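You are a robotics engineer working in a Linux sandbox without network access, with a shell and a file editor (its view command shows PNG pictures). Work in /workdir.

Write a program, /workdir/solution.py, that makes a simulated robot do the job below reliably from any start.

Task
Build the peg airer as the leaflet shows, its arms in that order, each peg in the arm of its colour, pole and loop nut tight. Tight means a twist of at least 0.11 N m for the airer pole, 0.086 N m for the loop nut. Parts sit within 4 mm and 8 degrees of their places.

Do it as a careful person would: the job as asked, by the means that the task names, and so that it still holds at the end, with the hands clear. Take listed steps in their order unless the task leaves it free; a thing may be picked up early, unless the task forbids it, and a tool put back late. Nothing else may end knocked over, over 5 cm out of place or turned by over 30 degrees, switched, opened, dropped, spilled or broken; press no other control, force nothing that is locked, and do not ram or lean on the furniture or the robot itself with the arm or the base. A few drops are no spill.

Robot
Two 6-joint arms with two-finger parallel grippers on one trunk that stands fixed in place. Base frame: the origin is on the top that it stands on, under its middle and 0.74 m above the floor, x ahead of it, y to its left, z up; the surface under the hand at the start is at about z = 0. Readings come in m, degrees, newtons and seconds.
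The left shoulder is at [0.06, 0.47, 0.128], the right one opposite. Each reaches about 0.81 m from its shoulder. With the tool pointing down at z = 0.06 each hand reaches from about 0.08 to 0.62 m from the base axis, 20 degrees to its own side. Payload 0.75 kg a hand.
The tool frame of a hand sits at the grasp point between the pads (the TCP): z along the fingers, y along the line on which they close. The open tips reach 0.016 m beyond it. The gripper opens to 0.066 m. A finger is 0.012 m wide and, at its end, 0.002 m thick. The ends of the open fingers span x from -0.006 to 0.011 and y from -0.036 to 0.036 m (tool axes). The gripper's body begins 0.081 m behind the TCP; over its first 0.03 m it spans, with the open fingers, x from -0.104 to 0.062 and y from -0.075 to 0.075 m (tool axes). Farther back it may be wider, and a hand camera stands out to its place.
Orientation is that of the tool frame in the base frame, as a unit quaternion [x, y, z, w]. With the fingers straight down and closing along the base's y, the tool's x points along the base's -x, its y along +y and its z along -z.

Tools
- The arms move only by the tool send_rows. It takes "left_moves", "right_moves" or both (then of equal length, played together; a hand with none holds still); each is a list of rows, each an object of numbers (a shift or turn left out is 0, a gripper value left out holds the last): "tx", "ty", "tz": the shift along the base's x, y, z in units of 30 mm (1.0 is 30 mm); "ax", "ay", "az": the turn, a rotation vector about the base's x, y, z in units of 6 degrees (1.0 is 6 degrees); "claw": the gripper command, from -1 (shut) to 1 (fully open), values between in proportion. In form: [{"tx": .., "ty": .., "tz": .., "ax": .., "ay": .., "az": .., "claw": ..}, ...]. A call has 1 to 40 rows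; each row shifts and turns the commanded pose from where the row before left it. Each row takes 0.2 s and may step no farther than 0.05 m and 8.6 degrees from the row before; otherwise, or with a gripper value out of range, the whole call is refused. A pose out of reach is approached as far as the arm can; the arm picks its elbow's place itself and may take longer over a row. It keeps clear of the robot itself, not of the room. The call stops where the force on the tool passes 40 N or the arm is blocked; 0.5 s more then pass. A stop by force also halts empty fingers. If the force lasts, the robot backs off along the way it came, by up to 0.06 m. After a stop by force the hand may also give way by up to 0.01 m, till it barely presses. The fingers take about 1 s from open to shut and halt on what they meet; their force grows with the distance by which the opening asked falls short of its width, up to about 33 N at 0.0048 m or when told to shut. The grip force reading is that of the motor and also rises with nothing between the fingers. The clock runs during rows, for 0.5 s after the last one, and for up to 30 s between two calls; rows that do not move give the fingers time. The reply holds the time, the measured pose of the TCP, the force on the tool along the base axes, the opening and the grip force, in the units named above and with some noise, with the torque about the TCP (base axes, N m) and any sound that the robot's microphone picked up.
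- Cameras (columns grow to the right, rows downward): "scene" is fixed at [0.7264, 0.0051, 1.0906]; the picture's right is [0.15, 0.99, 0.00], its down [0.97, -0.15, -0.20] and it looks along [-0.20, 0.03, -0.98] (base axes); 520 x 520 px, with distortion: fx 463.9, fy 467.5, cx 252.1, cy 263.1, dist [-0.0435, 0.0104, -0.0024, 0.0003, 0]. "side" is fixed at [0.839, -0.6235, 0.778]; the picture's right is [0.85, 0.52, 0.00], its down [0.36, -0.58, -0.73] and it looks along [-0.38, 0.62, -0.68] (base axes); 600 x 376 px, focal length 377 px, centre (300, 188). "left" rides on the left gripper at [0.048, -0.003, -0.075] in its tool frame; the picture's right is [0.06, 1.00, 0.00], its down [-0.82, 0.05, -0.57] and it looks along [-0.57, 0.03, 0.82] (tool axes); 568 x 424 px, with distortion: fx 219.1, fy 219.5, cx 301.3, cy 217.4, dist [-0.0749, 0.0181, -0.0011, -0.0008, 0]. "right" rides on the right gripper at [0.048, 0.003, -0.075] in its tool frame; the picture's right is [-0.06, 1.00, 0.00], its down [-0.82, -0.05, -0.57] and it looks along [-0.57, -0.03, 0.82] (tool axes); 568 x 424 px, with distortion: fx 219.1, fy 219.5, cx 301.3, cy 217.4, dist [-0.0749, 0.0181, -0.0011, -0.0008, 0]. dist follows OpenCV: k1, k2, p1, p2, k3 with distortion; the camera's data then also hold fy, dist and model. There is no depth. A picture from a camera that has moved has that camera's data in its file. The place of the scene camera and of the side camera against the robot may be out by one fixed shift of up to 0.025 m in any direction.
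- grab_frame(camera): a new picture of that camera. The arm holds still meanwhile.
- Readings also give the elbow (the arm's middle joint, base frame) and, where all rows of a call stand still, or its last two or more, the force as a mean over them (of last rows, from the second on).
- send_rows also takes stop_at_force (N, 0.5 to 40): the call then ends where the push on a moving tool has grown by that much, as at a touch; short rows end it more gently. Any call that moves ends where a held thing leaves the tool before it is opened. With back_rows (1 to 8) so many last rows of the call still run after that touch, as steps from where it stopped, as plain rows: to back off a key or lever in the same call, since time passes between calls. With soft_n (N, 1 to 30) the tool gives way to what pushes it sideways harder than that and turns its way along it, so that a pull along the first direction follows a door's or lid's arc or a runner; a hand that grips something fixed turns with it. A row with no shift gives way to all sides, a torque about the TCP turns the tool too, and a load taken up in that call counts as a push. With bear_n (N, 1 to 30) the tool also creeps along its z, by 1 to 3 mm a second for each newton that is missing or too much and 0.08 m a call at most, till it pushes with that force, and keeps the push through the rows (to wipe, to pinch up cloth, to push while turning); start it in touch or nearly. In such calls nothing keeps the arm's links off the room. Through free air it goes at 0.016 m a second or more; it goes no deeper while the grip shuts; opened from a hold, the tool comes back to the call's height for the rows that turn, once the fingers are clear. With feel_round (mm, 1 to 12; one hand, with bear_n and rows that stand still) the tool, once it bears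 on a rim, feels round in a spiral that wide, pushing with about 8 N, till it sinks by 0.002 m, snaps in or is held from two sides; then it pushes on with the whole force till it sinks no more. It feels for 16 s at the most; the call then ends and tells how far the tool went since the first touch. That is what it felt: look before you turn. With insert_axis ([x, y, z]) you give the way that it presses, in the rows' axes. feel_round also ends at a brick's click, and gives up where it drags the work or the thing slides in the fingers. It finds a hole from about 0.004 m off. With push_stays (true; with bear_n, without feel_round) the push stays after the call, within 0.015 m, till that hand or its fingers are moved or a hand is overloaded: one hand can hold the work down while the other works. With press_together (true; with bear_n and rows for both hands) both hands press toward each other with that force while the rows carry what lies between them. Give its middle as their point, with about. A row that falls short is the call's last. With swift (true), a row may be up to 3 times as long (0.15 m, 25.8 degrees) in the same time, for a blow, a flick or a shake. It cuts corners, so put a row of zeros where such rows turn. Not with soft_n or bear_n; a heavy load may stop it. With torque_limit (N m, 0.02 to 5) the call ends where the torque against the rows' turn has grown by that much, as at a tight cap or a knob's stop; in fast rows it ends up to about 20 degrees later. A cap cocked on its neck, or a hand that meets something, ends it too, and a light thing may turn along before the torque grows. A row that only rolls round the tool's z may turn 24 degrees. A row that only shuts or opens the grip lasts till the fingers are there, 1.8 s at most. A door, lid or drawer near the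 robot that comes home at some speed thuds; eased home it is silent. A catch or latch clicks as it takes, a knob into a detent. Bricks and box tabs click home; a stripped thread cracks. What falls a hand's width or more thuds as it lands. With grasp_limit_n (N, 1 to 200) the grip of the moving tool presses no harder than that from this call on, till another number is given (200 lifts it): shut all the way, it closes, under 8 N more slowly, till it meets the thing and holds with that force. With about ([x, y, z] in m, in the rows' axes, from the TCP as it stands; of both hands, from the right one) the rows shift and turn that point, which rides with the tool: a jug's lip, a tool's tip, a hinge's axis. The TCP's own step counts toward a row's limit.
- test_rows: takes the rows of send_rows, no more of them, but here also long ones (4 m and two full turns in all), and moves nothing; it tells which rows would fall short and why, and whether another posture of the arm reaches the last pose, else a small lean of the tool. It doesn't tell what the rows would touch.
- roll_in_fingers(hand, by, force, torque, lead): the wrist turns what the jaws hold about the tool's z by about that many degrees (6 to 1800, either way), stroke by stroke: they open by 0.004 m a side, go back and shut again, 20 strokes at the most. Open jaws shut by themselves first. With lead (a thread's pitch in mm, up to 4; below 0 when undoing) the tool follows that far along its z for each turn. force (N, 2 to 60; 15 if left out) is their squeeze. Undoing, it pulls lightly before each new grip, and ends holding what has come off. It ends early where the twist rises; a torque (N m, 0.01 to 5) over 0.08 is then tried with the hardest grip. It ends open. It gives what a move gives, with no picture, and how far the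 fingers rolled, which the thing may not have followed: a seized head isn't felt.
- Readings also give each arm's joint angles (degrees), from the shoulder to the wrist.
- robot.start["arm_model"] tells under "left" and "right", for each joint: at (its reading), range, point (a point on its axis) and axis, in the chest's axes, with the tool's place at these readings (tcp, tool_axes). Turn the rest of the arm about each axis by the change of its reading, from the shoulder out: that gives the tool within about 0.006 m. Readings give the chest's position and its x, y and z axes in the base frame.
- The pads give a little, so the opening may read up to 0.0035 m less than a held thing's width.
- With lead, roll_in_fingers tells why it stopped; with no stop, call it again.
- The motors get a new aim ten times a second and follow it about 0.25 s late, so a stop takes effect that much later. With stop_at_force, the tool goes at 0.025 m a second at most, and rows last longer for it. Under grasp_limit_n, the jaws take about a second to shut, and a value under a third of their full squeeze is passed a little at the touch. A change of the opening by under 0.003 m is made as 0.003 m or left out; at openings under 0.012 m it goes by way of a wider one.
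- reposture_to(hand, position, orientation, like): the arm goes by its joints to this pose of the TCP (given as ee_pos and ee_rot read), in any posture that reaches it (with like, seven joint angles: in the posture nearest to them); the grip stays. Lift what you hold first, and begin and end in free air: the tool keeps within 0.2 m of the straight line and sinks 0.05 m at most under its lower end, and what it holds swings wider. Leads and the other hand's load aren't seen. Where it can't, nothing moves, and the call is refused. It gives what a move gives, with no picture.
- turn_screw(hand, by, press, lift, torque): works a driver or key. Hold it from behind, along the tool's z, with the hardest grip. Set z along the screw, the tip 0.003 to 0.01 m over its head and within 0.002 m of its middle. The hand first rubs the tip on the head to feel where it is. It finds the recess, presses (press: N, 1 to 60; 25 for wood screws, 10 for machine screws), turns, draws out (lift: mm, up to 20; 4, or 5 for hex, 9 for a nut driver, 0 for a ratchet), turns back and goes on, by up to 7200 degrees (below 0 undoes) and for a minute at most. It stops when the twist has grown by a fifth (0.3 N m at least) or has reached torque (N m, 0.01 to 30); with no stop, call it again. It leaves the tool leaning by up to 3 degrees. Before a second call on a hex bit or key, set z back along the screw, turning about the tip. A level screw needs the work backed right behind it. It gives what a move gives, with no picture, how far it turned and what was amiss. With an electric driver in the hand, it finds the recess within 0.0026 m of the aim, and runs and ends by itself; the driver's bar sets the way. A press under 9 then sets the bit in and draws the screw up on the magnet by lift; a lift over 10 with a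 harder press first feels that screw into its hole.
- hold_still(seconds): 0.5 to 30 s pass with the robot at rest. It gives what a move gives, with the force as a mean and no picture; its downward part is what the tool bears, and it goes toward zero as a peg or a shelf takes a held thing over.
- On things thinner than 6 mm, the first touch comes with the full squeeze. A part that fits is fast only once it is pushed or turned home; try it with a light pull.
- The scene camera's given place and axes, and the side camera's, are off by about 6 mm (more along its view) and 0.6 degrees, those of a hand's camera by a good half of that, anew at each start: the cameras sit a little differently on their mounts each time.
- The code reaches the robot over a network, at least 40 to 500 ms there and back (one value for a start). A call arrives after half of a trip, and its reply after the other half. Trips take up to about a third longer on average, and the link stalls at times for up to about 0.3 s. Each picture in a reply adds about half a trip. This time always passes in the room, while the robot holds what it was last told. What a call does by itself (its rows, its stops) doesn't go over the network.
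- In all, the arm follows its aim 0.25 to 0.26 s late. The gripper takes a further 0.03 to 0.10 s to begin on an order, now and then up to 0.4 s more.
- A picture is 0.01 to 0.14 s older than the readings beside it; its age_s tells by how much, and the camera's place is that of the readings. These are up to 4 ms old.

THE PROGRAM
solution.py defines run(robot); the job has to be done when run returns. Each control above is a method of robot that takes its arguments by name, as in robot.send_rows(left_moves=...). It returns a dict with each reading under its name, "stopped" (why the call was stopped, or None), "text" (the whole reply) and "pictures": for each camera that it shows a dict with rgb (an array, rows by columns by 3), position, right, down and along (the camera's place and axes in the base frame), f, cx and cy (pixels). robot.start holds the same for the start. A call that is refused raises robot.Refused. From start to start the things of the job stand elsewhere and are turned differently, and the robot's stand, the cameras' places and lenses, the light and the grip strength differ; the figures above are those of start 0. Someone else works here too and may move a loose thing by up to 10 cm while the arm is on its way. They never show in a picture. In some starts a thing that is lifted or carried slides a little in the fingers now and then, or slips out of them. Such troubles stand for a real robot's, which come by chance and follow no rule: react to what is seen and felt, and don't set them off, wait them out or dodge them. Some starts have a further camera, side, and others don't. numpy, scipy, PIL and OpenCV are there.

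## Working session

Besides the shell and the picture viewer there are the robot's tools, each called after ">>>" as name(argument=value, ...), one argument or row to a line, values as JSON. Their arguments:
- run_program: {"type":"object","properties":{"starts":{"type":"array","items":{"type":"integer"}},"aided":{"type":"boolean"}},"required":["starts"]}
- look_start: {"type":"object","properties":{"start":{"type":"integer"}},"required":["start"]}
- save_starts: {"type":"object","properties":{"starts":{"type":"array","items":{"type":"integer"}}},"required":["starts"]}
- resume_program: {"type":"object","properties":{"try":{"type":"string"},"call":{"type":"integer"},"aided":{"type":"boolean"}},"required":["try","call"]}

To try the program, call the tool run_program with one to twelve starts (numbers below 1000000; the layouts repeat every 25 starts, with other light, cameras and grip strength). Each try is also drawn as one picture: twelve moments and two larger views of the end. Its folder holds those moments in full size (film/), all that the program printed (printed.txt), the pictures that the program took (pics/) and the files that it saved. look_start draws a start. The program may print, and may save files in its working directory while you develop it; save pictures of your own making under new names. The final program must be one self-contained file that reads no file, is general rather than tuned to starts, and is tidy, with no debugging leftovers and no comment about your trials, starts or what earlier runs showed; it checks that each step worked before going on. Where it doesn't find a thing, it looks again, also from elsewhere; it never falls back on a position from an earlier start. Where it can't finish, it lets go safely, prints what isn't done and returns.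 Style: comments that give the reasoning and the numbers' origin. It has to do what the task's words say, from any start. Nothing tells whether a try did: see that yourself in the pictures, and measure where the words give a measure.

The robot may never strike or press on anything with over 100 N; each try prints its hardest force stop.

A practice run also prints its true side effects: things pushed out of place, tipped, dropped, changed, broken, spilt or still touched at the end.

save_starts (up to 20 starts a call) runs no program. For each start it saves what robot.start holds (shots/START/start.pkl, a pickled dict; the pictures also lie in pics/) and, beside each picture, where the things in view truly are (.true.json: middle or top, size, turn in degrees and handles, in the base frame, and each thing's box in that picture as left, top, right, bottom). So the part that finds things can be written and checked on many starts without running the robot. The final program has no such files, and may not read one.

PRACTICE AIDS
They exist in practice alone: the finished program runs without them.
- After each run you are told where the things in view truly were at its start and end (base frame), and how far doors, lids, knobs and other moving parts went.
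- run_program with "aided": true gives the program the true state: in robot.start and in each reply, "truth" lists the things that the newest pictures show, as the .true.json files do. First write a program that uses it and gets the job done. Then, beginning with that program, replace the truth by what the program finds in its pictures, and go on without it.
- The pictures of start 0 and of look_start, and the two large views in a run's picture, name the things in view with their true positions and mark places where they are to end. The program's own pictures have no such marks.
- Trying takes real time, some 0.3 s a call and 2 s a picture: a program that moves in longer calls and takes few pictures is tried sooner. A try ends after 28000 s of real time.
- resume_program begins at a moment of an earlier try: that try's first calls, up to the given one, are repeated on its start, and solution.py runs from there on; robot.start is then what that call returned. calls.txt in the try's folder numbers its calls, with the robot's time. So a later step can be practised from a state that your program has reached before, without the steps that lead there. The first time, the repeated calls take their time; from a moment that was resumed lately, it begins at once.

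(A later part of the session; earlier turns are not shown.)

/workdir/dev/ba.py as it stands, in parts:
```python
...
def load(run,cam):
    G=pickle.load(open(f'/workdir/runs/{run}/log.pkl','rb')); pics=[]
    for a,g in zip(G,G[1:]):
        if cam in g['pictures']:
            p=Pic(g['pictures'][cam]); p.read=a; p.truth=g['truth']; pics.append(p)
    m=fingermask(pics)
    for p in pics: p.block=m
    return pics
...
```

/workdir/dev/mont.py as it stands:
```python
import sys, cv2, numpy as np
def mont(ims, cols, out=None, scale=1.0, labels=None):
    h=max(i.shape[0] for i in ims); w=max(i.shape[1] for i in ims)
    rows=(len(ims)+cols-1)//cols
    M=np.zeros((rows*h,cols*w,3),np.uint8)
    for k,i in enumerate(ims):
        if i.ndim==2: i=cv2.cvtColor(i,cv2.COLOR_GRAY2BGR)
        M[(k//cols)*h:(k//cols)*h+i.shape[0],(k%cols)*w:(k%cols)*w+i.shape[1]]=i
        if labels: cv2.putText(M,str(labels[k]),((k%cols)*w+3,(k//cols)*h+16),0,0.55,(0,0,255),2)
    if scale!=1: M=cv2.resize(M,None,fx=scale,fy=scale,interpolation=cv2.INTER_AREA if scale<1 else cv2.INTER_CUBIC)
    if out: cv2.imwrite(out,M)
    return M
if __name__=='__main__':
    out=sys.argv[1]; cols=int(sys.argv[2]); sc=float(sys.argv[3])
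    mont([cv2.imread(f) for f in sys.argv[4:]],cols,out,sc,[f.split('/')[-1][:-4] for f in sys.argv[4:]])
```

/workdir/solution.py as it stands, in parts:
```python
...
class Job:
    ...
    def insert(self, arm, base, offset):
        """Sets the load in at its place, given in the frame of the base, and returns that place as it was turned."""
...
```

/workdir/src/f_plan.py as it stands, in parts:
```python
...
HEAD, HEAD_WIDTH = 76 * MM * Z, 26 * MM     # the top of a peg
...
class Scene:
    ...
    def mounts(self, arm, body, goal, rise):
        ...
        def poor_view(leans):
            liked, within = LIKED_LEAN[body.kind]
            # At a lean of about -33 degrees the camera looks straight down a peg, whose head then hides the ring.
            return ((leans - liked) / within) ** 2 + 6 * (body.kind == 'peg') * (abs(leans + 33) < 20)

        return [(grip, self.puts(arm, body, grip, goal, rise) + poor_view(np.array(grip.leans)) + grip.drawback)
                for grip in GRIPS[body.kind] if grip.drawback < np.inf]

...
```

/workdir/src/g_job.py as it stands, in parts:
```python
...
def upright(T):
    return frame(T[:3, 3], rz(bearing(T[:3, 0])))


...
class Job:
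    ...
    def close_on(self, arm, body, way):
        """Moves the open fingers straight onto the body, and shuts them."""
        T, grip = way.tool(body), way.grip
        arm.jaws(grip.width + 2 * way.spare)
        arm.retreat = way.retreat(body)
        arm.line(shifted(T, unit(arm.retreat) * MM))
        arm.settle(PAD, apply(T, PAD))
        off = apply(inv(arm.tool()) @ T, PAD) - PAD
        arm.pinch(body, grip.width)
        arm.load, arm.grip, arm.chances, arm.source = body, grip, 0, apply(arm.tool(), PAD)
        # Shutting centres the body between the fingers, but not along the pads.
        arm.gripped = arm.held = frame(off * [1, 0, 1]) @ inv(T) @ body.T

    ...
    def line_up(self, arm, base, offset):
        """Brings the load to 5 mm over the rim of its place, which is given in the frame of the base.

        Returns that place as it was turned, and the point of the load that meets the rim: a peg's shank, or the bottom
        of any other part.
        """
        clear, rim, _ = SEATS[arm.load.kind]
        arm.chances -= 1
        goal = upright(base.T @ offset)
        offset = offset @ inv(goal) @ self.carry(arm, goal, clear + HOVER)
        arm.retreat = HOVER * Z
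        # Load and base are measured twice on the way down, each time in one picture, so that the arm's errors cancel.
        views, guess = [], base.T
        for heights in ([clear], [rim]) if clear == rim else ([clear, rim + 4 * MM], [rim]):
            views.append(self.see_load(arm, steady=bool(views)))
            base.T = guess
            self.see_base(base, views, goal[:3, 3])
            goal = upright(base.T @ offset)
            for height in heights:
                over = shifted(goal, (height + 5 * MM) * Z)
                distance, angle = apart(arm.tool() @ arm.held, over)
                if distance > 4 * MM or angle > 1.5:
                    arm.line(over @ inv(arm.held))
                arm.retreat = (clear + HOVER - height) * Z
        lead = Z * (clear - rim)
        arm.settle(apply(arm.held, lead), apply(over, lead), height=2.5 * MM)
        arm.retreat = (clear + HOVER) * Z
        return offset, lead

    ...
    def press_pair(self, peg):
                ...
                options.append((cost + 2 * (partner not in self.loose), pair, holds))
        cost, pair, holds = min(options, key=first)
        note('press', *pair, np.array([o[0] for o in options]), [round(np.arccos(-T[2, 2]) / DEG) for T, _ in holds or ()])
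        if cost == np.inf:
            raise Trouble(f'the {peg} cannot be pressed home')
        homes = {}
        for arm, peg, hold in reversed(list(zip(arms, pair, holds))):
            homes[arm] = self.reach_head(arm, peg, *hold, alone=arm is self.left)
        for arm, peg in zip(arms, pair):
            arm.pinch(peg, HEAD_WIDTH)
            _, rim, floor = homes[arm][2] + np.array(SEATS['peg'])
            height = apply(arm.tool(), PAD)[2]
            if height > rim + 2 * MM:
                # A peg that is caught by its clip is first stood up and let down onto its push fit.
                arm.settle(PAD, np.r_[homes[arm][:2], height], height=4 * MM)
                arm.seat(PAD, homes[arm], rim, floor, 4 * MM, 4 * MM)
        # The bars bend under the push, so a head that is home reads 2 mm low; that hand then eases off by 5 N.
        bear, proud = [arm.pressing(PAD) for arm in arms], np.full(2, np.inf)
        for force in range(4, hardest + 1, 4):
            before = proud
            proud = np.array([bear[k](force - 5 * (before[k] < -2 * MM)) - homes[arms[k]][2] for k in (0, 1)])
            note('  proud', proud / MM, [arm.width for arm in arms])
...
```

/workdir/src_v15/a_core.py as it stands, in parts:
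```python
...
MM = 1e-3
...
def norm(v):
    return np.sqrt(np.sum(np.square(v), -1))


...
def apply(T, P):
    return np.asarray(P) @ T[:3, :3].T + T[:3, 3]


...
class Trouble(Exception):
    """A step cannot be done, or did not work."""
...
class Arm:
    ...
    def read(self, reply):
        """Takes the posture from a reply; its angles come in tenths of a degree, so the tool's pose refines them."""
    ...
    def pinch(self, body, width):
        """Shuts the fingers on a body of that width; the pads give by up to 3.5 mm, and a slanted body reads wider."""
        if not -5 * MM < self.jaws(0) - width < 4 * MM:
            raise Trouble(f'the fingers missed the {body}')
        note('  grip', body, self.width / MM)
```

```bash
cd /workdir; for r in $(ls runs | cut -d_ -f1 | sort -u | tail -34); do echo -n "$r n=$(ls -d runs/${r}_* | wc -l) $(stat -c %y $(ls runs/${r}_*/solution.py | head -1) | cut -c12-16) calls=$(cat runs/${r}_*/calls.txt 2>/dev/null | wc -l); "; done; cat > /tmp/pc.py <<'E'
import sys,glob; sys.path.insert(0,'/workdir/dev')
from mont import *
run,out,sc,cols,*calls=sys.argv[1:]
F=sorted([(int(f.split('/')[-1].split('_')[0]),f) for f in glob.glob(f'/workdir/runs/{run}/pics/*.png') if '/000_' not in f])
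G=[l.split() for l in open(f'/workdir/runs/{run}/calls.txt') if 'grab_frame' in l]
print(len(F),len(G))
sel=[(g,f) for g,f in zip(G,F) if any(int(c.split('-')[0])<=int(g[0])<=int(c.split('-')[-1]) for c in calls)]
print([(g[0],g[1],f[1].split('/')[-1]) for g,f in sel])
mont([cv2.resize(cv2.imread(f[1]),(int(568*float(sc)),int(424*float(sc))),interpolation=cv2.INTER_AREA) for g,f in sel],int(cols),out,1,[g[0] for g,f in sel])
E
python3 /tmp/pc.py 057_start703 v/a.png 0.7 4 904-942; python3 /tmp/pc.py 057_start709 v/b.png 0.55 5 870-1030; sed -n 905,935p runs/057_start703/calls.txt | tr '\n' ';'
```

```text
021 n=1 07:17 calls=248; 022 n=1 07:20 calls=409; 023 n=1 07:26 calls=319; 024 n=1 07:29 calls=617; 025 n=1 07:41 calls=931; 026 n=1 08:06 calls=1082; 027 n=4 08:33 calls=200; 028 n=12 08:37 calls=600; 029 n=10 09:03 calls=500; 030 n=3 09:35 calls=3537; 031 n=4 10:48 calls=3242; 032 n=4 12:00 calls=673; 033 n=4 12:15 calls=3362; 034 n=4 14:12 calls=660; 035 n=4 14:24 calls=3949; 036 n=7 16:29 calls=7; 037 n=4 16:32 calls=1505; 038 n=4 20:29 calls=2255; 039 n=7 22:05 calls=4065; 040 n=4 23:58 calls=2842; 041 n=8 01:12 calls=7847; 042 n=8 02:35 calls=7492; 043 n=12 03:53 calls=11241; 044 n=12 05:38 calls=11965; 048 n=12 07:18 calls=10687; 049 n=4 08:52 calls=2712; 050 n=12 09:47 calls=12598; 051 n=12 12:03 calls=12501; 052 n=12 14:00 calls=10789; 053 n=12 15:52 calls=11449; 054 n=1 17:13 calls=401; 055 n=6 17:37 calls=5076; 056 n=4 18:58 calls=2340; 057 n=12 19:31 calls=12848; 329 329
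[('904', '1527.3', '961_left.png'), ('909', '1536.2', '967_left.png'), ('911', '1546.6', '969_left.png'), ('927', '1572.6', '985_left.png'), ('930', '1586.7', '988_left.png'), ('933', '1600.8', '991_left.png'), ('935', '1605.3', '993_left.png'), ('937', '1614.4', '996_left.png'), ('940', '1625.0', '999_left.png'), ('942', '1631.3', '1001_left.png')]
160 160
[('870', '1322.6', '923_left.png'), ('875', '1329.4', '928_left.png'), ('877', '1338.4', '930_left.png'), ('881', '1349.2', '934_right.png'), ('898', '1375.8', '952_left.png'), ('904', '1388.7', '958_right.png'), ('922', '1418.2', '976_left.png'), ('932', '1435.4', '986_right.png'), ('946', '1460.8', '1001_left.png'), ('958', '1480.3', '1013_right.png'), ('972', '1505.7', '1027_left.png'), ('978', '1518.5', '1033_right.png'), ('999', '1550.8', '1055_left.png'), ('1005', '1563.5', '1061_right.png'), ('1022', '1590.9', '1078_left.png'), ('1030', '1606.8', '1087_right.png')]
905 1530.2 s send_rows;906 1531.4 s send_rows;907 1534.0 s send_rows;908 1535.9 s send_rows;909 1536.2 s grab_frame;910 1546.3 s send_rows;911 1546.6 s grab_frame;912 1548.2 s send_rows;913 1550.8 s send_rows;914 1552.0 s send_rows;915 1553.2 s send_rows;916 1554.4 s send_rows;917 1555.6 s send_rows;918 1556.8 s send_rows;919 1558.2 s send_rows;920 1559.5 s send_rows;921 1562.7 s send_rows;922 1563.7 s reposture_to;923 1564.7 s reposture_to;924 1565.8 s send_rows;925 1570.0 s send_rows;926 1572.3 s send_rows;927 1572.6 s grab_frame;928 1581.6 s send_rows;929 1586.4 s send_rows;930 1586.7 s grab_frame;931 1595.7 s send_rows;932 1600.5 s send_rows;933 1600.8 s grab_frame;934 1605.0 s send_rows;935 1605.3 s grab_frame;
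```

View /workdir/v/a.png

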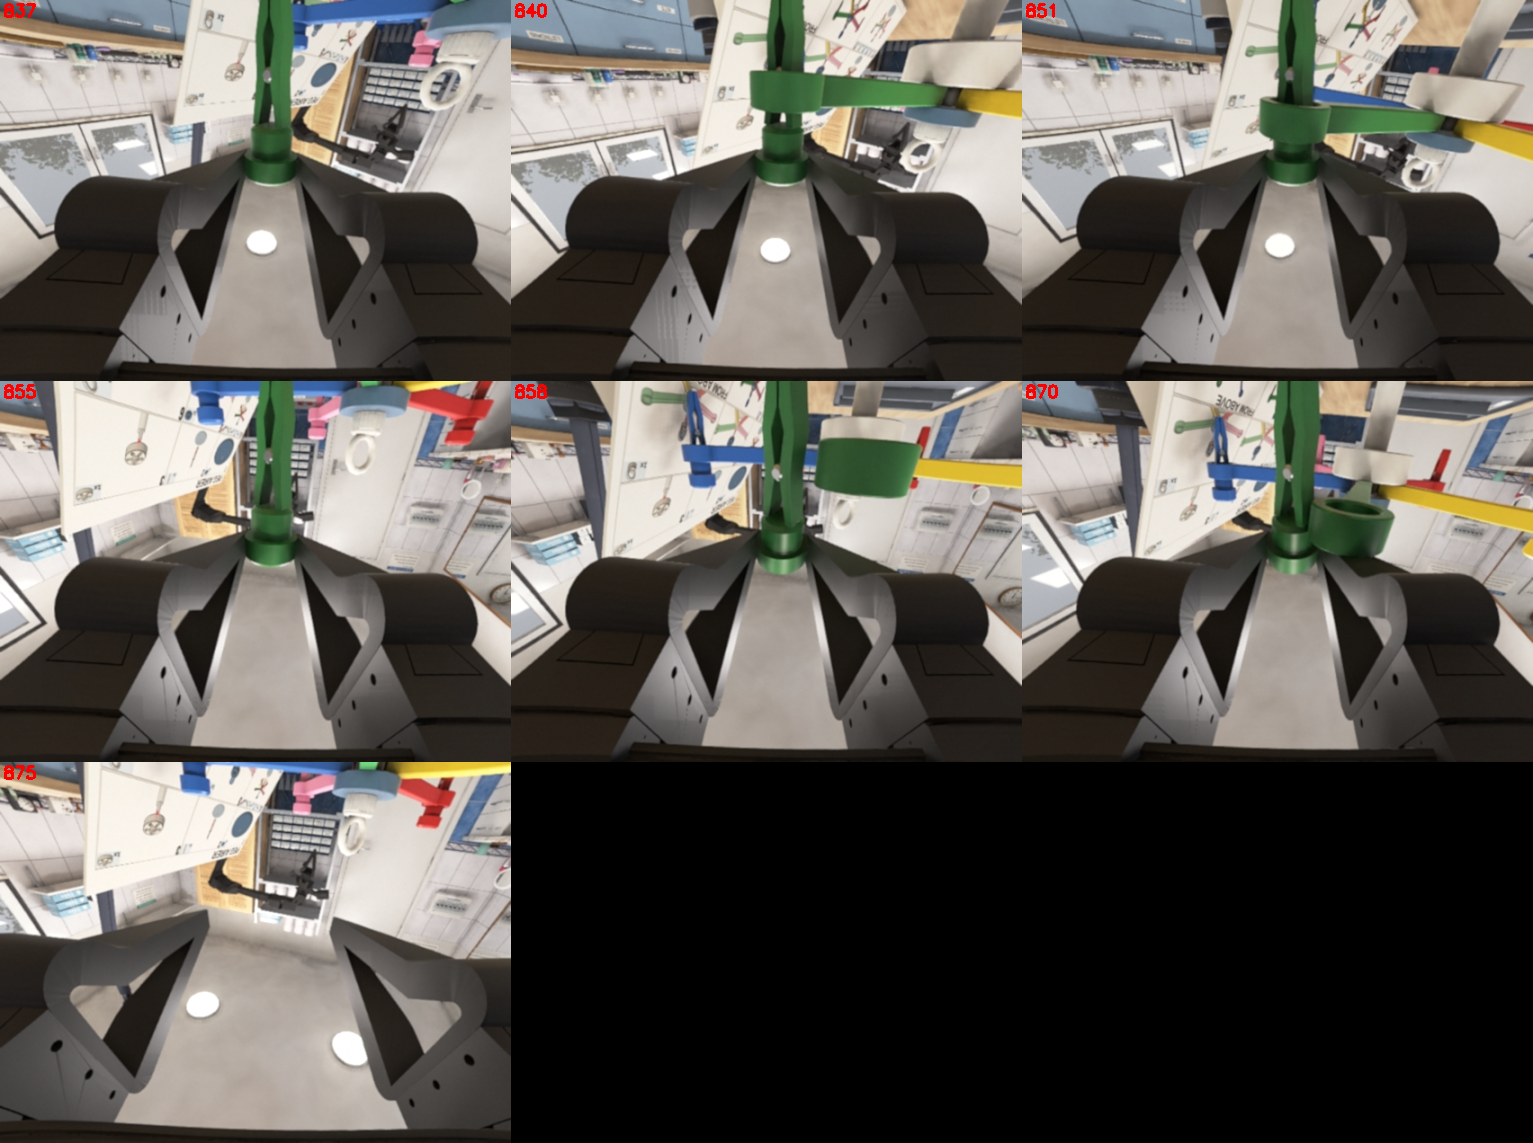

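View /workdir/v/b.png

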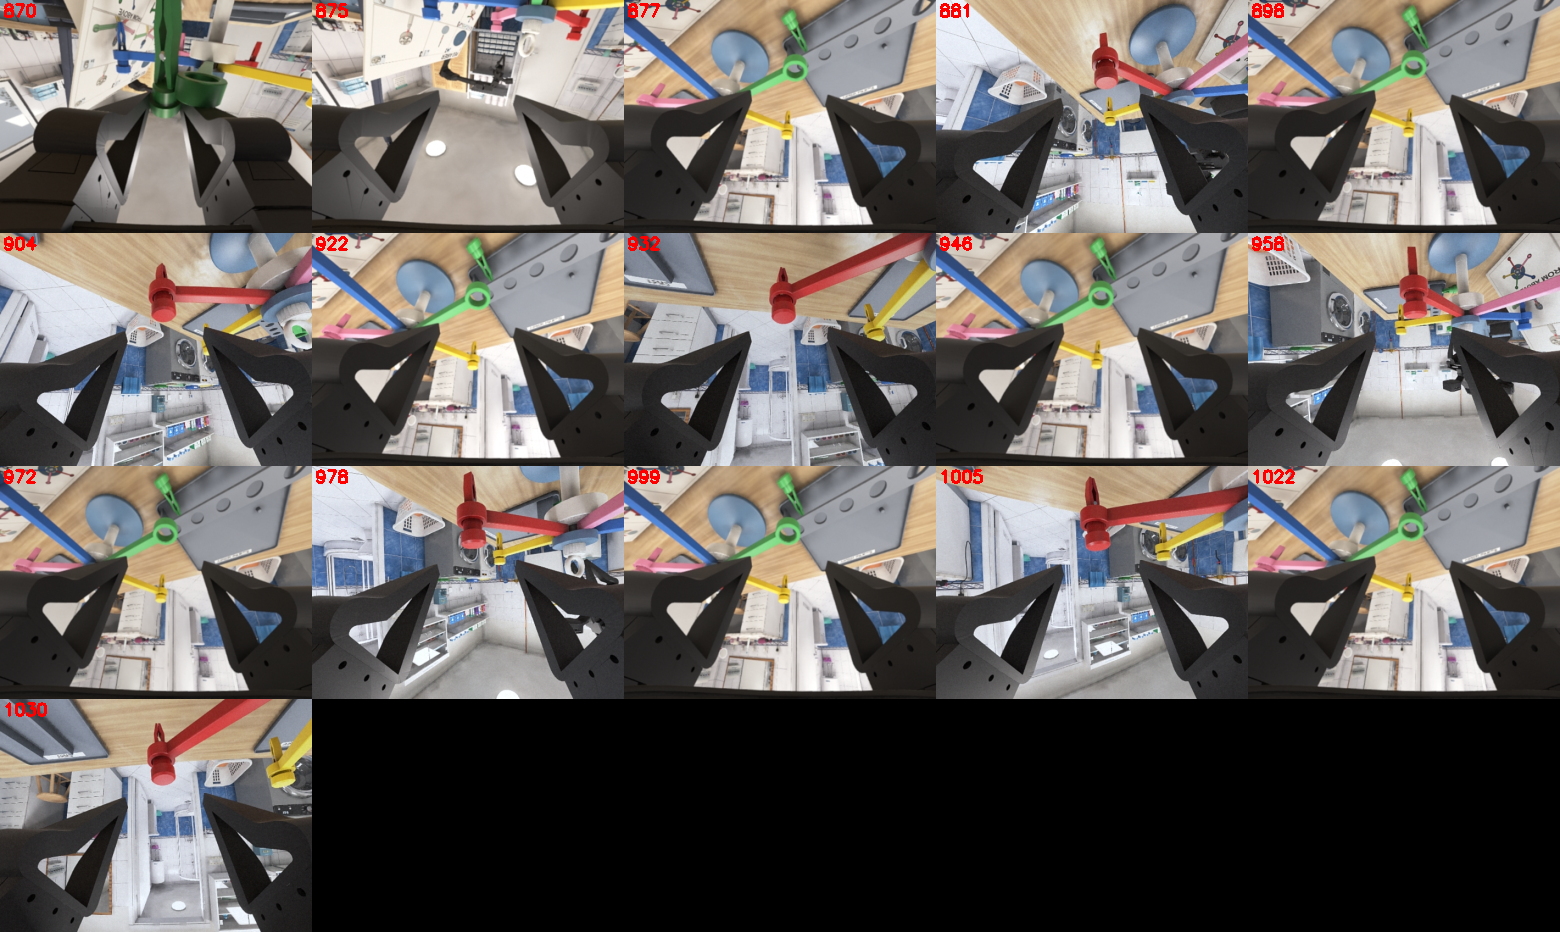

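```bash
cd /workdir; python3 /tmp/pc.py 057_start709 v/a.png 0.9 3 837-875; sed -n 838,876p runs/057_start709/calls.txt | tr '\n' ';'; echo; grep -n "strayed" src/*.py; sed -n '/def pinch/,/def pressing/p' src/a_core.py; sed -n '/def seat/,/^class\|^def /p' src/a_core.py | head -70; sed -n '1,22p;125,244p' src/g_job.py
```

```text
160 160
[('837', '1283.5', '889_left.png'), ('840', '1288.1', '892_left.png'), ('851', '1297.0', '903_left.png'), ('855', '1305.3', '908_left.png'), ('858', '1309.9', '911_left.png'), ('870', '1322.6', '923_left.png'), ('875', '1329.4', '928_left.png')]
838 1286.2 s send_rows;839 1288.0 s send_rows;840 1288.1 s grab_frame;841 1289.9 s send_rows;842 1290.7 s send_rows;843 1291.5 s send_rows;844 1292.2 s send_rows;845 1293.0 s send_rows;846 1293.8 s send_rows;847 1294.6 s send_rows;848 1295.3 s send_rows;849 1296.1 s send_rows;850 1296.9 s send_rows;851 1297.0 s grab_frame;852 1300.0 s send_rows;853 1302.2 s send_rows;854 1305.2 s send_rows;855 1305.3 s grab_frame;856 1308.0 s send_rows;857 1309.8 s send_rows;858 1309.9 s grab_frame;859 1314.6 s send_rows;860 1315.6 s send_rows;861 1316.4 s send_rows;862 1317.1 s send_rows;863 1317.9 s send_rows;864 1318.7 s send_rows;865 1319.5 s send_rows;866 1320.2 s send_rows;867 1321.0 s send_rows;868 1321.8 s send_rows;869 1322.5 s send_rows;870 1322.6 s grab_frame;871 1324.7 s send_rows;872 1325.8 s send_rows;873 1328.1 s send_rows;874 1329.3 s send_rows;875 1329.4 s grab_frame;876 1338.3 s send_rows;
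src/a_core.py:252:                body.T, body.strayed = frame(self.tool()[:3, 3] * [1, 1, 0]), True
src/d_shapes.py:155:        self.strayed = False    # it has to be looked for before T is trusted
src/g_job.py:144:                    body.strayed = False
src/g_job.py:156:                    body.strayed = not find(body, views, self.scene.things, *TABLE)
src/g_job.py:157:                    note('  REVIEW', body, body.strayed); spy('', body)
src/g_job.py:238:            rack.strayed = True
src/g_job.py:248:            self.foot.strayed = True
src/g_job.py:273:            self.foot.strayed = True
src/g_job.py:299:            self.foot.strayed = True
src/g_job.py:427:        arm.grip, arm.chances, arm.load.strayed = arm.grip._replace(width=arm.width), 0, True
src/g_job.py:449:            if body.strayed:
src/g_job.py:465:            if body.strayed:
src/g_job.py:491:        body.strayed = True
src/g_job.py:561:                if self.scene.rack.strayed:
src/g_job.py:566:                if self.foot.strayed:
src/g_job.py:719:        self.foot.strayed = True
src/g_job.py:721:        self.foot.strayed = False
src/g_job.py:841:            peg = max(missing, key=lambda peg: (peg.strayed, peg.T[2, 2] + peg.T[0, 3]))
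    def pinch(self, body, width):
        """Shuts the fingers on a body of that width; the pads give by up to 3.5 mm, and a slanted body reads wider."""
        if not -5 * MM < self.jaws(0) - width < 4 * MM:
            raise Trouble(f'the fingers missed the {body}')
        note('  grip', body, self.width / MM)
    def seat(self, point, place, rim, floor, press=7 * MM, widest=7 * MM, beyond=10 * MM):
        """Lowers a point of the tool by feel, to at most that far beyond a place; tells whether it came to rest.

        The point is at height rim where the parts first meet, and at floor where they sit. The force readings are too
        rough for this, so touch is told by the point lagging behind its aim by press, at about 1 N a millimetre. If
        that happens above the floor, the hand circles ever wider, up to widest, till the part drops in.
        """
        here = apply(self.tool(), point)
        place, bottom = np.array(place[:2]), place[2] - beyond
        wanted = here[2]
        radius, phase, offset = 0, 0, np.zeros(3)
        per_metre = JOINT[1] / norm(here[:2] - self.shoulder[:2]) / DEG
        slack = self.lowering(0.1 * MM)
        for _ in range(90):
            inside = here[2] < rim - 4 * MM
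            stalled = here[2] - wanted > press
            if here[2] < bottom or stalled and (here[2] < floor + 2.5 * MM or radius > widest):
                break
            if inside:
                # Once the parts engage, they know better than the camera where the axis is.
                place += 0.3 * (here[:2] - place)
            aim = self.aim + slack + self.joint_step(np.r_[place - here[:2], 0] * (0.25 if stalled else 0.5))
            slack = 0
            if stalled:
                # The spiral grows by about 0.8 mm a turn, less than the 1 mm of play that it looks for.
                radius = max(radius + 0.25 * MM, 1.5 * MM)
                aims = []
                for _ in range(2):
                    phase += 55
                    aim = aim + self.joint_step(rz(phase) @ X * radius - offset)
                    offset = rz(phase) @ X * radius
                    aims.append(aim)
            else:
                aim, radius, offset = aim - self.joint_step(offset), 0, np.zeros(3)
                # Long steps while nothing can be in the way, short ones near the rim and the floor.
                room = min(wanted, here[2]) - (floor if inside else rim)
                if room > 14 * MM and here[2] - wanted < 3 * MM:
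                    wanted -= 6 * MM
                    aims = [aim + self.joint_step(-6 * MM * Z * k / 2) for k in (1, 2)]
                else:
                    wanted -= 2.5 * MM
                    aims = [aim + per_metre * 2.5 * MM]
            self.steer(aims)
            here = apply(self.tool(), point)
            wanted = min(wanted, here[2])
            trace(here[:2] - place, here[2] - rim, radius)
        note('  seat', traced(), 'floor', (floor - rim) / MM)
        # Take the push off, lest the hand jump when it lets go.
        self.steer([self.aim - per_metre * (here[2] - wanted) - self.joint_step(offset)])
        return stalled

    def pressing(self, point):
        """A function that bears down with a given force on what the point touches, and returns the point's height."""
        aim, start = self.aim + self.lowering(0.1 * MM), apply(self.tool(), point)
        per_metre = JOINT[1] / norm(start[:2] - self.shoulder[:2]) / DEG

        def bear(force):
            _, pivots, axes = self.chain(self.q)
            here = apply(self.tool(), point)
            aim[:] += self.joint_step(0.5 * (start - here) * [1, 1, 0])
            # Each joint is aimed ahead by its share of the force, so the push is straight down. A small circle shakes
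            # off the friction that would turn it aside; it is narrowed where a stretched arm would be too stiff, and
            # under a hard push, to which it may add 10 N.
            loaded = aim + per_metre * (start - here)[2] - np.cross(axes, here - pivots)[:, 2] * force / STIFFNESS
            shakes = [self.joint_step(offset) for offset in circle(6) * min(1.5, (32 - force) / 10) * MM]
            self.steer([loaded + shake / max(1, max(abs(shake)) / 0.5) for shake in shakes] + [loaded])
            note('    bear', self.name, force, (apply(self.tool(), point) - start) / MM, self.reply[self.name + '_ft_force'])
            return apply(self.tool(), point)[2]
        return bear



# ---------------------------------------------------------------- the job

# Postures of the left arm (the right one mirrors them) that keep the hand high above all things and show its half of
# the table and the leaflet. Every joint takes very different angles, so that its error can be told from the others'.
SURVEY = np.array([[0, -25, 110, 0, 85, 0], [-5, 15, 72, -25, 100, -60], [-12, 18, 58, 0, 100, -130],
                   [-10, 25, 55, 35, 110, 35], [-30, 25, 55, 15, 110, 85], [-45, 15, 68, -15, 75, 40],
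                   [-45, 15, 65, 15, 70, 130], [-45, 10, 55, -5, 95, 140], [-28, 12, 70, 10, 70, 150],
                   [-8, 10, 75, 0, 85, 160], [-30, 5, 78, -10, 102, 110], [-20, -35, 125, 25, 72, 70.]])
PARK = SURVEY[0]
TABLE = (0.15, -0.65), (0.8, 0.65)      # corners of the area that the hands reach

# Heights of each part over its final place: where it clears the airer, first meets it, and comes to rest on it.
# They follow from the shapes; pole and nut rest on the start of their threads, and a peg on its push fit.
Seat = collections.namedtuple('Seat', 'clear rim floor')
SEATS = {kind: Seat(*np.array(heights) * MM) for kind, heights in {
    'pole': (12, 12, 3.5), 'hub': (62, 62, 0), 'arm': (18, 18, 1), 'disc': (24, 24, 1),
    'nut': (12, 12, 6), 'peg': (64.5, 14.5, 11)}.items()}
HOVER = 12 * MM                         # more than a travelling arm ends off its aim
POCKET, RING = 22.5 * MM, 127.5 * MM    # from the pole to a bar's tongue, and from there to its ring

    def search(self, body):
        """Looks for a thing that is not where it was, from the nearer arm's survey postures first."""
        note('SEARCH', body)
        last = np.array([0.45, 0, 0]) if body.T is None else body.T[:3, 3]
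        views = []
        for arm in sorted(self.arms, key=lambda arm: norm(arm.shoulder - last)):
            # The best view of the last known place has it 0.2 m ahead, and above the fingers in the picture.
            for q in sorted(mirrored(arm, SURVEY),
                            key=lambda q: norm(apply(inv(arm.camera(q)), last * [1, 1, 0]) - [0, -0.08, 0.2])):
                try:
                    self.move(arm, q)
                except Trouble:
                    continue
                views.append(self.look(arm))
                if len(views) % 4:
                    continue
                in_place = body in self.built[1:] and self.still_there(body, views, (3, 3, 3, 2, 2, 4), 0.33)
                if in_place or find(body, views, self.scene.things, *TABLE):
                    spy('found', body)
                    body.strayed = False
                    self.review(views, body)
                    return views
        raise Trouble(f'the {body} is nowhere to be seen')

    def review(self, views, found):
        """Where one loose thing has moved, others may have, too: these are found anew as far as the views show them."""
        loads = [arm.load for arm in self.arms]
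        for body in self.scene.things:
            loose = body not in (self.leaflet, found, *loads, *self.built)
            if loose and sum(self.in_sight([body], [view]) for view in views) > 1:
                if not self.refit([body], views, (3, 3, 0.5, 0.3, 0.3, 2), enough=0.4):
                    body.strayed = not find(body, views, self.scene.things, *TABLE)
                    note('  REVIEW', body, body.strayed); spy('', body)
            if body not in loads:
                self.hang(body)

    def hang(self, body):
        """A peg that is upright over a hole of the rack hangs in it, which gives its height."""
        for hole in self.scene.holes() if body.kind == 'peg' else ():
            if apart(body.T, hole)[0] < 0.014 and body.T[2, 2] > 0.98:
                body.T = frame([*body.T[:2, 3], hole[2, 3]])

    def refit(self, bodies, views, spread, pivot=None, moves=(), enough=0.33):
        """Corrects the pose of bodies that move as one, and returns the support; 0 if the views do not show them.

        Unless the fit from the present pose is plainly right, each of the moves is tried as a start, too, and has to
        beat it by a margin. Chance alone gives a support of about 0.2.
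        """
        before, fits = [body.T for body in bodies], []
        for move in (np.eye(4), *moves):
            for body, T in zip(bodies, before):
                body.T = move @ T
            support, count = fit(bodies, views, spread, self.scene.things, pivot, (14, 8, 5, 3, 2))
            margin = 0.13 * fits[0][2] if fits else 0
            fits.append(((support - 0.2) * count - margin, support, count, [body.T for body in bodies]))
            if fits[0][1] > 0.8:
                break
        _, support, _, poses = max(fits, key=first)
        note_fit(bodies, support, fits, pivot, poses, before)
        for body, T in zip(bodies, poses if support > enough else before):
            body.T = T
        spy('', bodies[-1])
        return support if support > enough else 0

    def place(self, body, base):
        """The final place of a part, going by the pose of another part."""
        return upright(base.T @ inv(self.places[base]) @ self.places[body])

    def stand_airer(self, T):
        """Puts all built parts in their places on a foot at T."""
        for body in self.built:
            body.T = shifted(T @ self.places[body], Z * (SEATS[body.kind].floor if body in self.loose else 0))

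    def in_sight(self, bodies, views):
        return sum(len(body.outline(view, self.scene.things)[0]) for body in bodies for view in views) > 25

    def see_airer(self, views):
        """Measures where the airer stands and how it is turned; tells whether the views show it."""
        bars, turns = [bar for bar in self.bars if bar in self.built], np.arange(-180, 180, 2)
        # The hub may have spun by any amount, so the bars' colours vote on its turn before the outline is fitted.
        poses = np.array([self.foot.T @ frame(R=rz(turn)) for turn in turns])
        votes, spine = np.ones(len(turns)), np.linspace([20, 0, 28], [110, 0, 28], 10) * MM
        for bar, view in itertools.product(bars, views):
            uv = view.project([apply(T @ self.places[bar], spine) for T in poses])
            votes += np.sum(likeness(bar.colour, view.colours(uv)) * view.shows(uv), 1)
        best = np.argmax(votes * (1 - abs(turns) / 360))
        if bars: note('  votes', turns[best], votes[best], votes[90])
        self.stand_airer(self.foot.T)
        core = [body for body in self.built if body.kind in ('foot', 'pole', 'hub')]
        # A bare hub looks the same every 72 degrees, so a few starts cover all its turns.
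        moves = swings(self.foot.T, rz, (-24, -12, 12, 24, 36) if self.hub in core and not bars else [turns[best]])
        seen = self.refit(core + bars, views, (3, 3, 0, 0, 0, 4 * (self.hub in core)), None, moves)
        self.stand_airer(self.foot.T)
        return seen

    def see_bar(self, bar, views):
        """Measures where a bar's ring is; its peg goes along."""
        peg, before = self.mates[bar], bar.T
        seen = self.refit([bar], views, (2, 3, 1.5, 0.5, 0.5, 2), bar.T @ frame(RING * X),
                          swings(bar.T, rz, (-6, -3, 3, 6)))
        if peg in self.built:
            peg.T = bar.T @ inv(before) @ peg.T
        return seen

    def see_rack(self, views):
        """Measures where the rack is: roughly with its tray, then exactly by its holes, which are darker than it."""
        rack = self.scene.rack
        holes = Body('holes', 'light', rack.T)
        for bodies in [holes, rack], [holes]:
            seen = self.refit(bodies, views, (3, 3, 0.2, 0.1, 0.1, 2), self.scene.holes()[2], enough=0.38)
        rack.T = holes.T
        spy('', rack)
        if not seen and self.in_sight([holes], views):
            rack.strayed = True
            raise Trouble('the rack is not where it was')

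    def see_base(self, base, views, place):
        """Measures the thing that a load is to be set in on, about that place."""
        if base is self.scene.rack:
            return self.see_rack(views)
```

View /workdir/v/a.png

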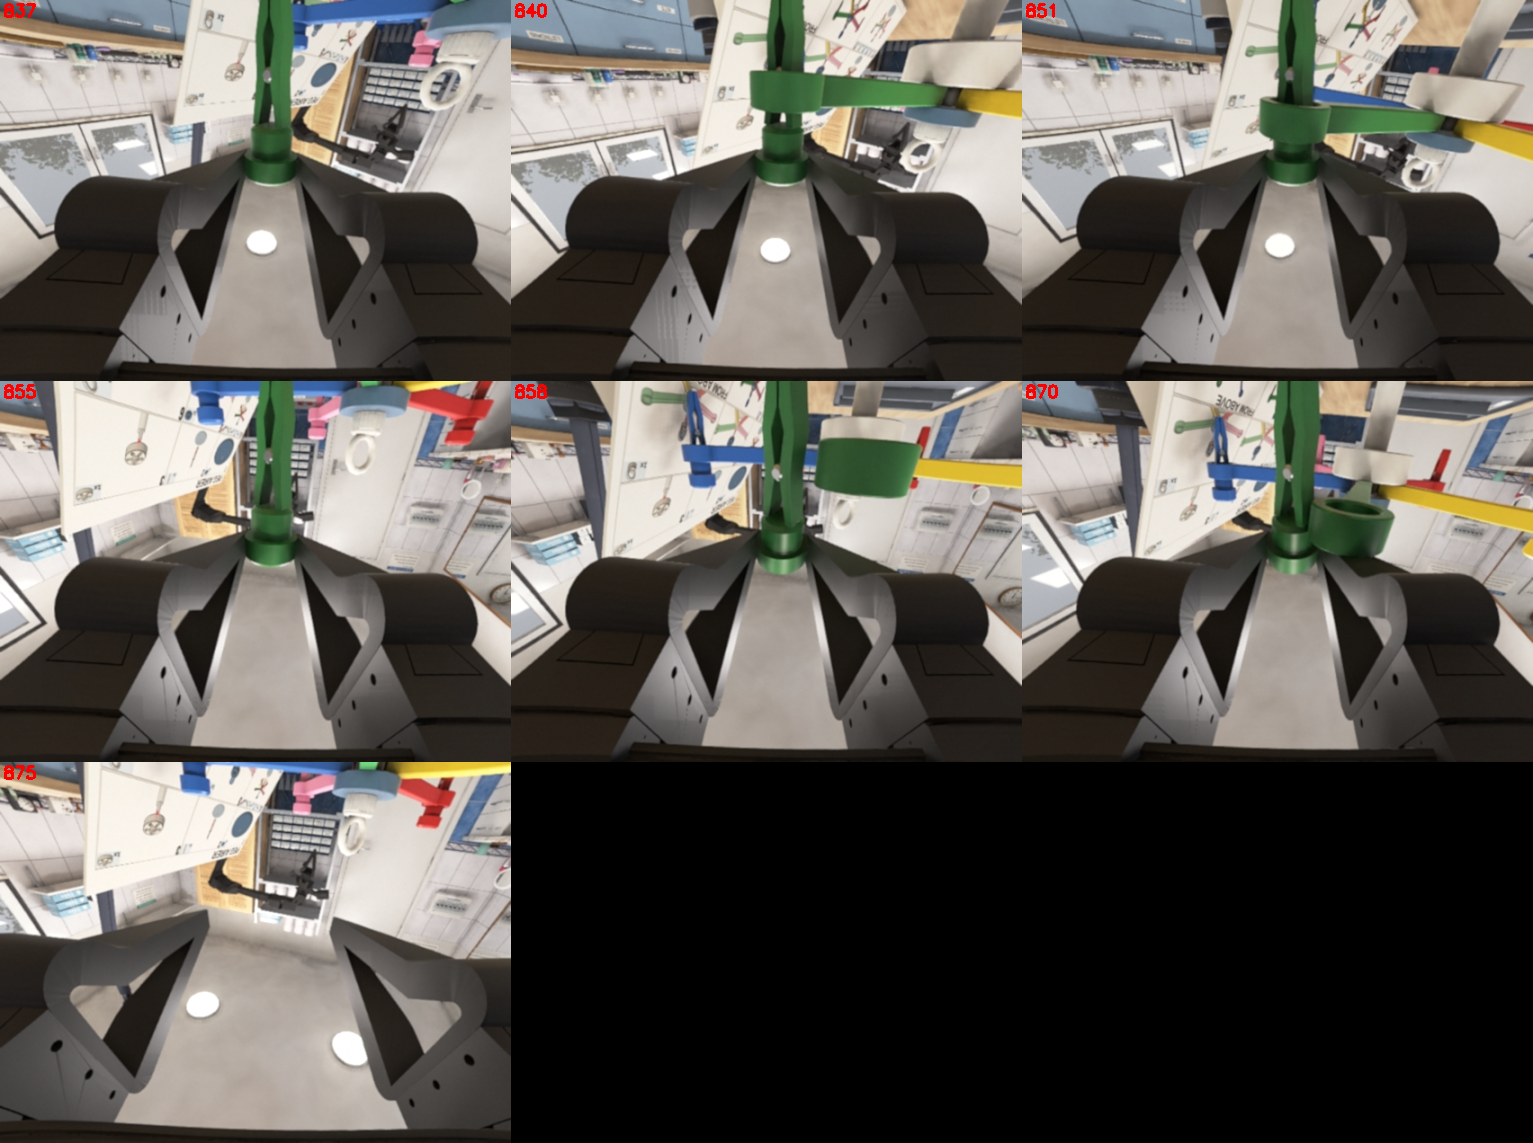

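```bash
cd /workdir; cp -r src src_v16; cp solution.py /tmp/final_v16.py; grep -h "direct.* peg" runs/0[45]*/printed.txt | awk '{print $5}' | sort -n | uniq -c | tr '\n' ';'; echo; grep -h "direct.* peg" runs/0[45]*/printed.txt | head -2; grep -h "via.* peg" runs/0[45]*/printed.txt | cut -c1-110 | tail -22; ls -t dev | head -12; ls -t /tmp/*.py | head; sed -n 716,723p src/g_job.py; sed -n '/^def pointing/,/^$/p' src/a_core.py; grep -l "scene.plan\|\.plan(" dev/*.py /tmp/*.py
```

```text
fp.py
drydrop.py
dry.py
replay.py
over.py
final.py
aid.py
hooks.py
ed.py
ev_survey.py
mk.sh
pics.py
/tmp/final_v16.py
/tmp/pc.py
/tmp/check_sol.py
/tmp/t78drop.py
/tmp/t77.py
/tmp/e7.py
/tmp/t76.py
/tmp/e6.py
/tmp/t75.py
/tmp/e5.py
        arm.retreat = 0.05 * Z
        arm.line(tools[0])
        # Should the sweep break off, the airer has to be looked for again.
        self.foot.strayed = True
        arm.follow([arm.joints(T) for T in tools + tools[-2:-4:-1]])
        self.foot.strayed = False
        self.stand_airer(self.foot.T @ frame(R=rz(-by)))
        self.withdraw(arm)
def pointing(heading, lean=0, roll=0):
    """Tool axes with the fingers down, their tips swung out by lean toward heading, the camera underneath."""
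    return rz(heading) @ ry(180 - lean) @ rz(roll)

/tmp/check_sol.py
/tmp/final.py
/tmp/final_test.py
/tmp/final_v15.py
/tmp/final_v16.py
/tmp/t34.py
/tmp/t76.py
/tmp/t77.py
```

```bash
cd /workdir && cat > /tmp/e8.py <<'E'
def rep(f,a,b):
    s=open(f).read(); assert s.count(a)==1,(f,a); open(f,'w').write(s.replace(a,b))
rep('src/f_plan.py','''            # At a lean of about -33 degrees the camera looks straight down a peg, whose head then hides the ring.
            return ((leans - liked) / within) ** 2 + 6 * (body.kind == 'peg') * (abs(leans + 33) < 20)
''','''            # At a lean of about -33 degrees the camera looks straight down a peg, whose head then hides the ring.
            # From -56 degrees on, the ring is outside the picture until the clip has passed it.
            hidden = np.where(leans > -56, 6 * (abs(leans + 33) < 20), np.inf) if body.kind == 'peg' else 0
            return ((leans - liked) / within) ** 2 + hidden
''')
rep('src/g_job.py','''            goal = upright(base.T @ offset)
            for height in heights:
''','''            goal = upright(base.T @ offset)
            # A clip is within 5 mm of a ring's middle or over 18 mm from it; then a correction would push the bar.
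            if base.kind == 'arm' and views[1:] and norm(apply(arm.load.T - goal, lead / 2)[:2]) > 14 * MM:
                self.foot.strayed = True
                raise Trouble(f'the {arm.load} is beside its ring')
            for height in heights:
''')
rep('src/g_job.py','''        views, guess = [], base.T
''','''        views, guess, lead = [], base.T, Z * (clear - rim)
''')
rep('src/g_job.py','''        lead = Z * (clear - rim)
        arm.settle''','''        arm.settle''')
rep('src/g_job.py','''        for arm, peg in zip(arms, pair):
            arm.pinch(peg, HEAD_WIDTH)
''','''        for arm, peg in zip(arms, pair):
            # Should the fingers miss the head, the peg may have fallen, and the airer has to be looked over.
            self.foot.strayed = True
            arm.pinch(peg, HEAD_WIDTH)
            self.foot.strayed = False
''')
E
python3 /tmp/e8.py && python3 dev/final.py; cat /tmp/t77.py; ls runs/05[0-2]*/ | head -20; grep -rh "direct" runs/05[0-2]*/*.txt runs/048*/*.txt | grep peg | head -3; grep -n "'peg'\|'arm'" -A3 src/d_shapes.py | head -30; grep -n -A3 "^def apply" src/a_core.py; head -40 dev/dry.py
```

```text
2401 lines; long: []
exec(open('/workdir/dev/replay.py').read())
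note_fit=lambda *a:0; note=print
for run,k in (('055_start668',43),('055_start668',47)):
    J,v=job_at(run,k); S=J.scene; b=J.bars[0]; V=J.V[k-3:k+1]
    S.table=Delaunay(np.concatenate([apply(t.T,t.points) for t in S.things]+[[a.shoulder for a in J.arms]])[:,:2])
    S.canopy=Body('canopy',None,frame(J.foot.T[:3,3])); J.left.other,J.right.other=J.right,J.left
    print(find(b,V,S.things,(.45,-.45),(.7,-.2))); J.review(V,b)
    goal=frame(J.foot.T[:3,3],rz(265))@J.places[b]; print(run,k,((inv(J.trays[1].T)@b.T)[:3,[0,3]].T).round(3).tolist(),err(J,v,b),[(round(x[0]),*np.round(x[1:3],2)) for x in DBG[-8:]] if 0 else '',S.lifts(b,.05*Z),(S.body_gaps(b,[b.T]).min()/MM).round(1))
    for len_ in (False,):
        t=time.time(); p=S.plan(J.arms[::-1],b,goal,0.03,len_); print(len_,p and (p[0].name,p[1].grip.pose[0,3],p[1].grip.short),round(time.time()-t))
runs/050_start600/:
calls.txt
film
film.png
img0.pkl
img1.pkl
log.txt
pics
printed.txt
rec.pkl
snap.pkl
solution.py

runs/050_start601/:
calls.txt
film
film.png
img0.pkl
img1.pkl
log.txt
1156 c669 p87 direct red peg 5.53 48 (0.008, False) 1 False
1213 c704 p92 direct yellow peg 5.2 16 (0.008, False) 1 False
1310 c761 p100 direct yellow peg 5.6 24 (0.008, False) 1 False
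133:    'arm': ([Block((-6.5, -5.75, 18), (115, 5.75, 32)), Block((-6.5, -4.5, 0), (6.5, 4.5, 18)),
134-             Round(14.6, 18, 32, bore=10.2, x=127.5)], []),
135-    'disc': ([Round(26.3, 0, 12)], []),
136-    'nut': ([Round(13, 0, 14), Loop(14.6, 3.6, 31)], []),
137:    'peg': ([Round(13, 64.3, 74), Round(13, 74, 76, top=11), Round(9, 50.5, 64.3), Clip(6.5, 14, 50.5, top=7),
138-             Clip(4.5, 0, 14, top=6.5)], []),
139-    'parts tray': ([Block((-135, -120, 0), (135, 120, 4)), SHELF] + rim(135, 120),
140-                   [Block((-120, y, 0), (-85, y + 6, 70)) for y in (-110, 104)]),
74:def apply(T, P):
75-    return np.asarray(P) @ T[:3, :3].T + T[:3, 3]
76-
77-
exec(open('/workdir/dev/off.py').read())
import traceback
spy=peek=lambda *a:None
def steer(self,aims,rest=0,most=0): self.aim=aims[-1]; self.q=self.aim.copy(); self.reply['left_moment']=[0,0,.3*(J.turned[J.nut]>2200 if J.nut in J.built else J.turned[J.pole]>1100)]
PLAY=PLAY*0
Arm.steer=steer
def jaws(self,w):
    self.width=min(w,OPEN)
    if w==0:
        d,w=min((norm((t.T@g.pose)[:3,3]-apply(self.tool(),PAD)),g.width) for t in J.scene.things for g in GRIPS.get(t.kind,()))
        if d<.01: self.width=w
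    return self.width
Arm.jaws=jaws
def seat(self,point,place,rim,floor,*a,**k):
    self.line(shifted(self.tool(),np.r_[place[:2],floor or rim-.005]-apply(self.tool(),point))); return 'beyond' not in k
Arm.seat=seat
fit=lambda *a,**k:(1,50)
Job.in_sight=lambda s,b,v:True
ST['n']=0; Job.see_airer=lambda s,v:s.stand_airer(s.foot.T)
class V_: pass
def look(self,arm):
    if not arm.load: arm.jaws(OPEN)
    v=V_(); v.q=arm.q; return v
Job.check_peg=lambda s,p,v:(s.loose.discard(p),s.stand_airer(s.foot.T)); Job.look=look; Job.inspect=lambda s,a:s.stand_airer(s.foot.T); Job.search=lambda s,b:0
def job(run):
    global J,note
    out=[]; note=lambda *a:out.append(' '.join(str(np.round(x,2)) if isinstance(x,(np.ndarray,float)) else str(x) for x in a)) if a[0].strip() not in ('settle','refit','grip','stroke','mount','drag','height','proud','bear') else 0
    class R: start=pickle.load(open(f'runs/{run}/log.pkl','rb'))[0]
    J=Job(R); t0=time.time()
    for a,c in zip(J.arms,pickle.load(open(f'cache/{run}.pkl','rb'))[0]): a.cal=c; a.sag=np.zeros(6); a.q=a.aim=PARK.copy()
    def survey():
        W=pickle.load(open(f'cache/{run}.world','rb')); J.leaflet=Body(*W[0]); J.places.update({p:frame(R=rz(72*k))@frame([o,0,h]) for P,o,h in ((J.bars,POCKET,.116),(J.pegs,POCKET+RING,.0835)) for k,p in enumerate(P)})
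        J.scene.things=[J.leaflet,J.foot,J.disc,J.hub,J.pole,J.nut,*J.trays,*J.bars,*J.pegs]
        for b in J.scene.things: b.T=[w[2] for w in W if w[:2]==(b.kind,b.colour)][0]
    J.survey=survey
    try: J.build(); J.finish(); res='OK'
    except Exception as e: res='FAIL '+(str(e) if isinstance(e,Trouble) else traceback.format_exc()[-260:])
    open(f'cache/{run}.dry','w').write('\n'.join(out))
    short=[o for o in dict.fromkeys(out) if o.startswith(('TROUBLE','press'))]
    return f'{run[9:]} t{time.time()-t0:.0f} {res} via {sum("via" in o for o in out)} {short}'
```

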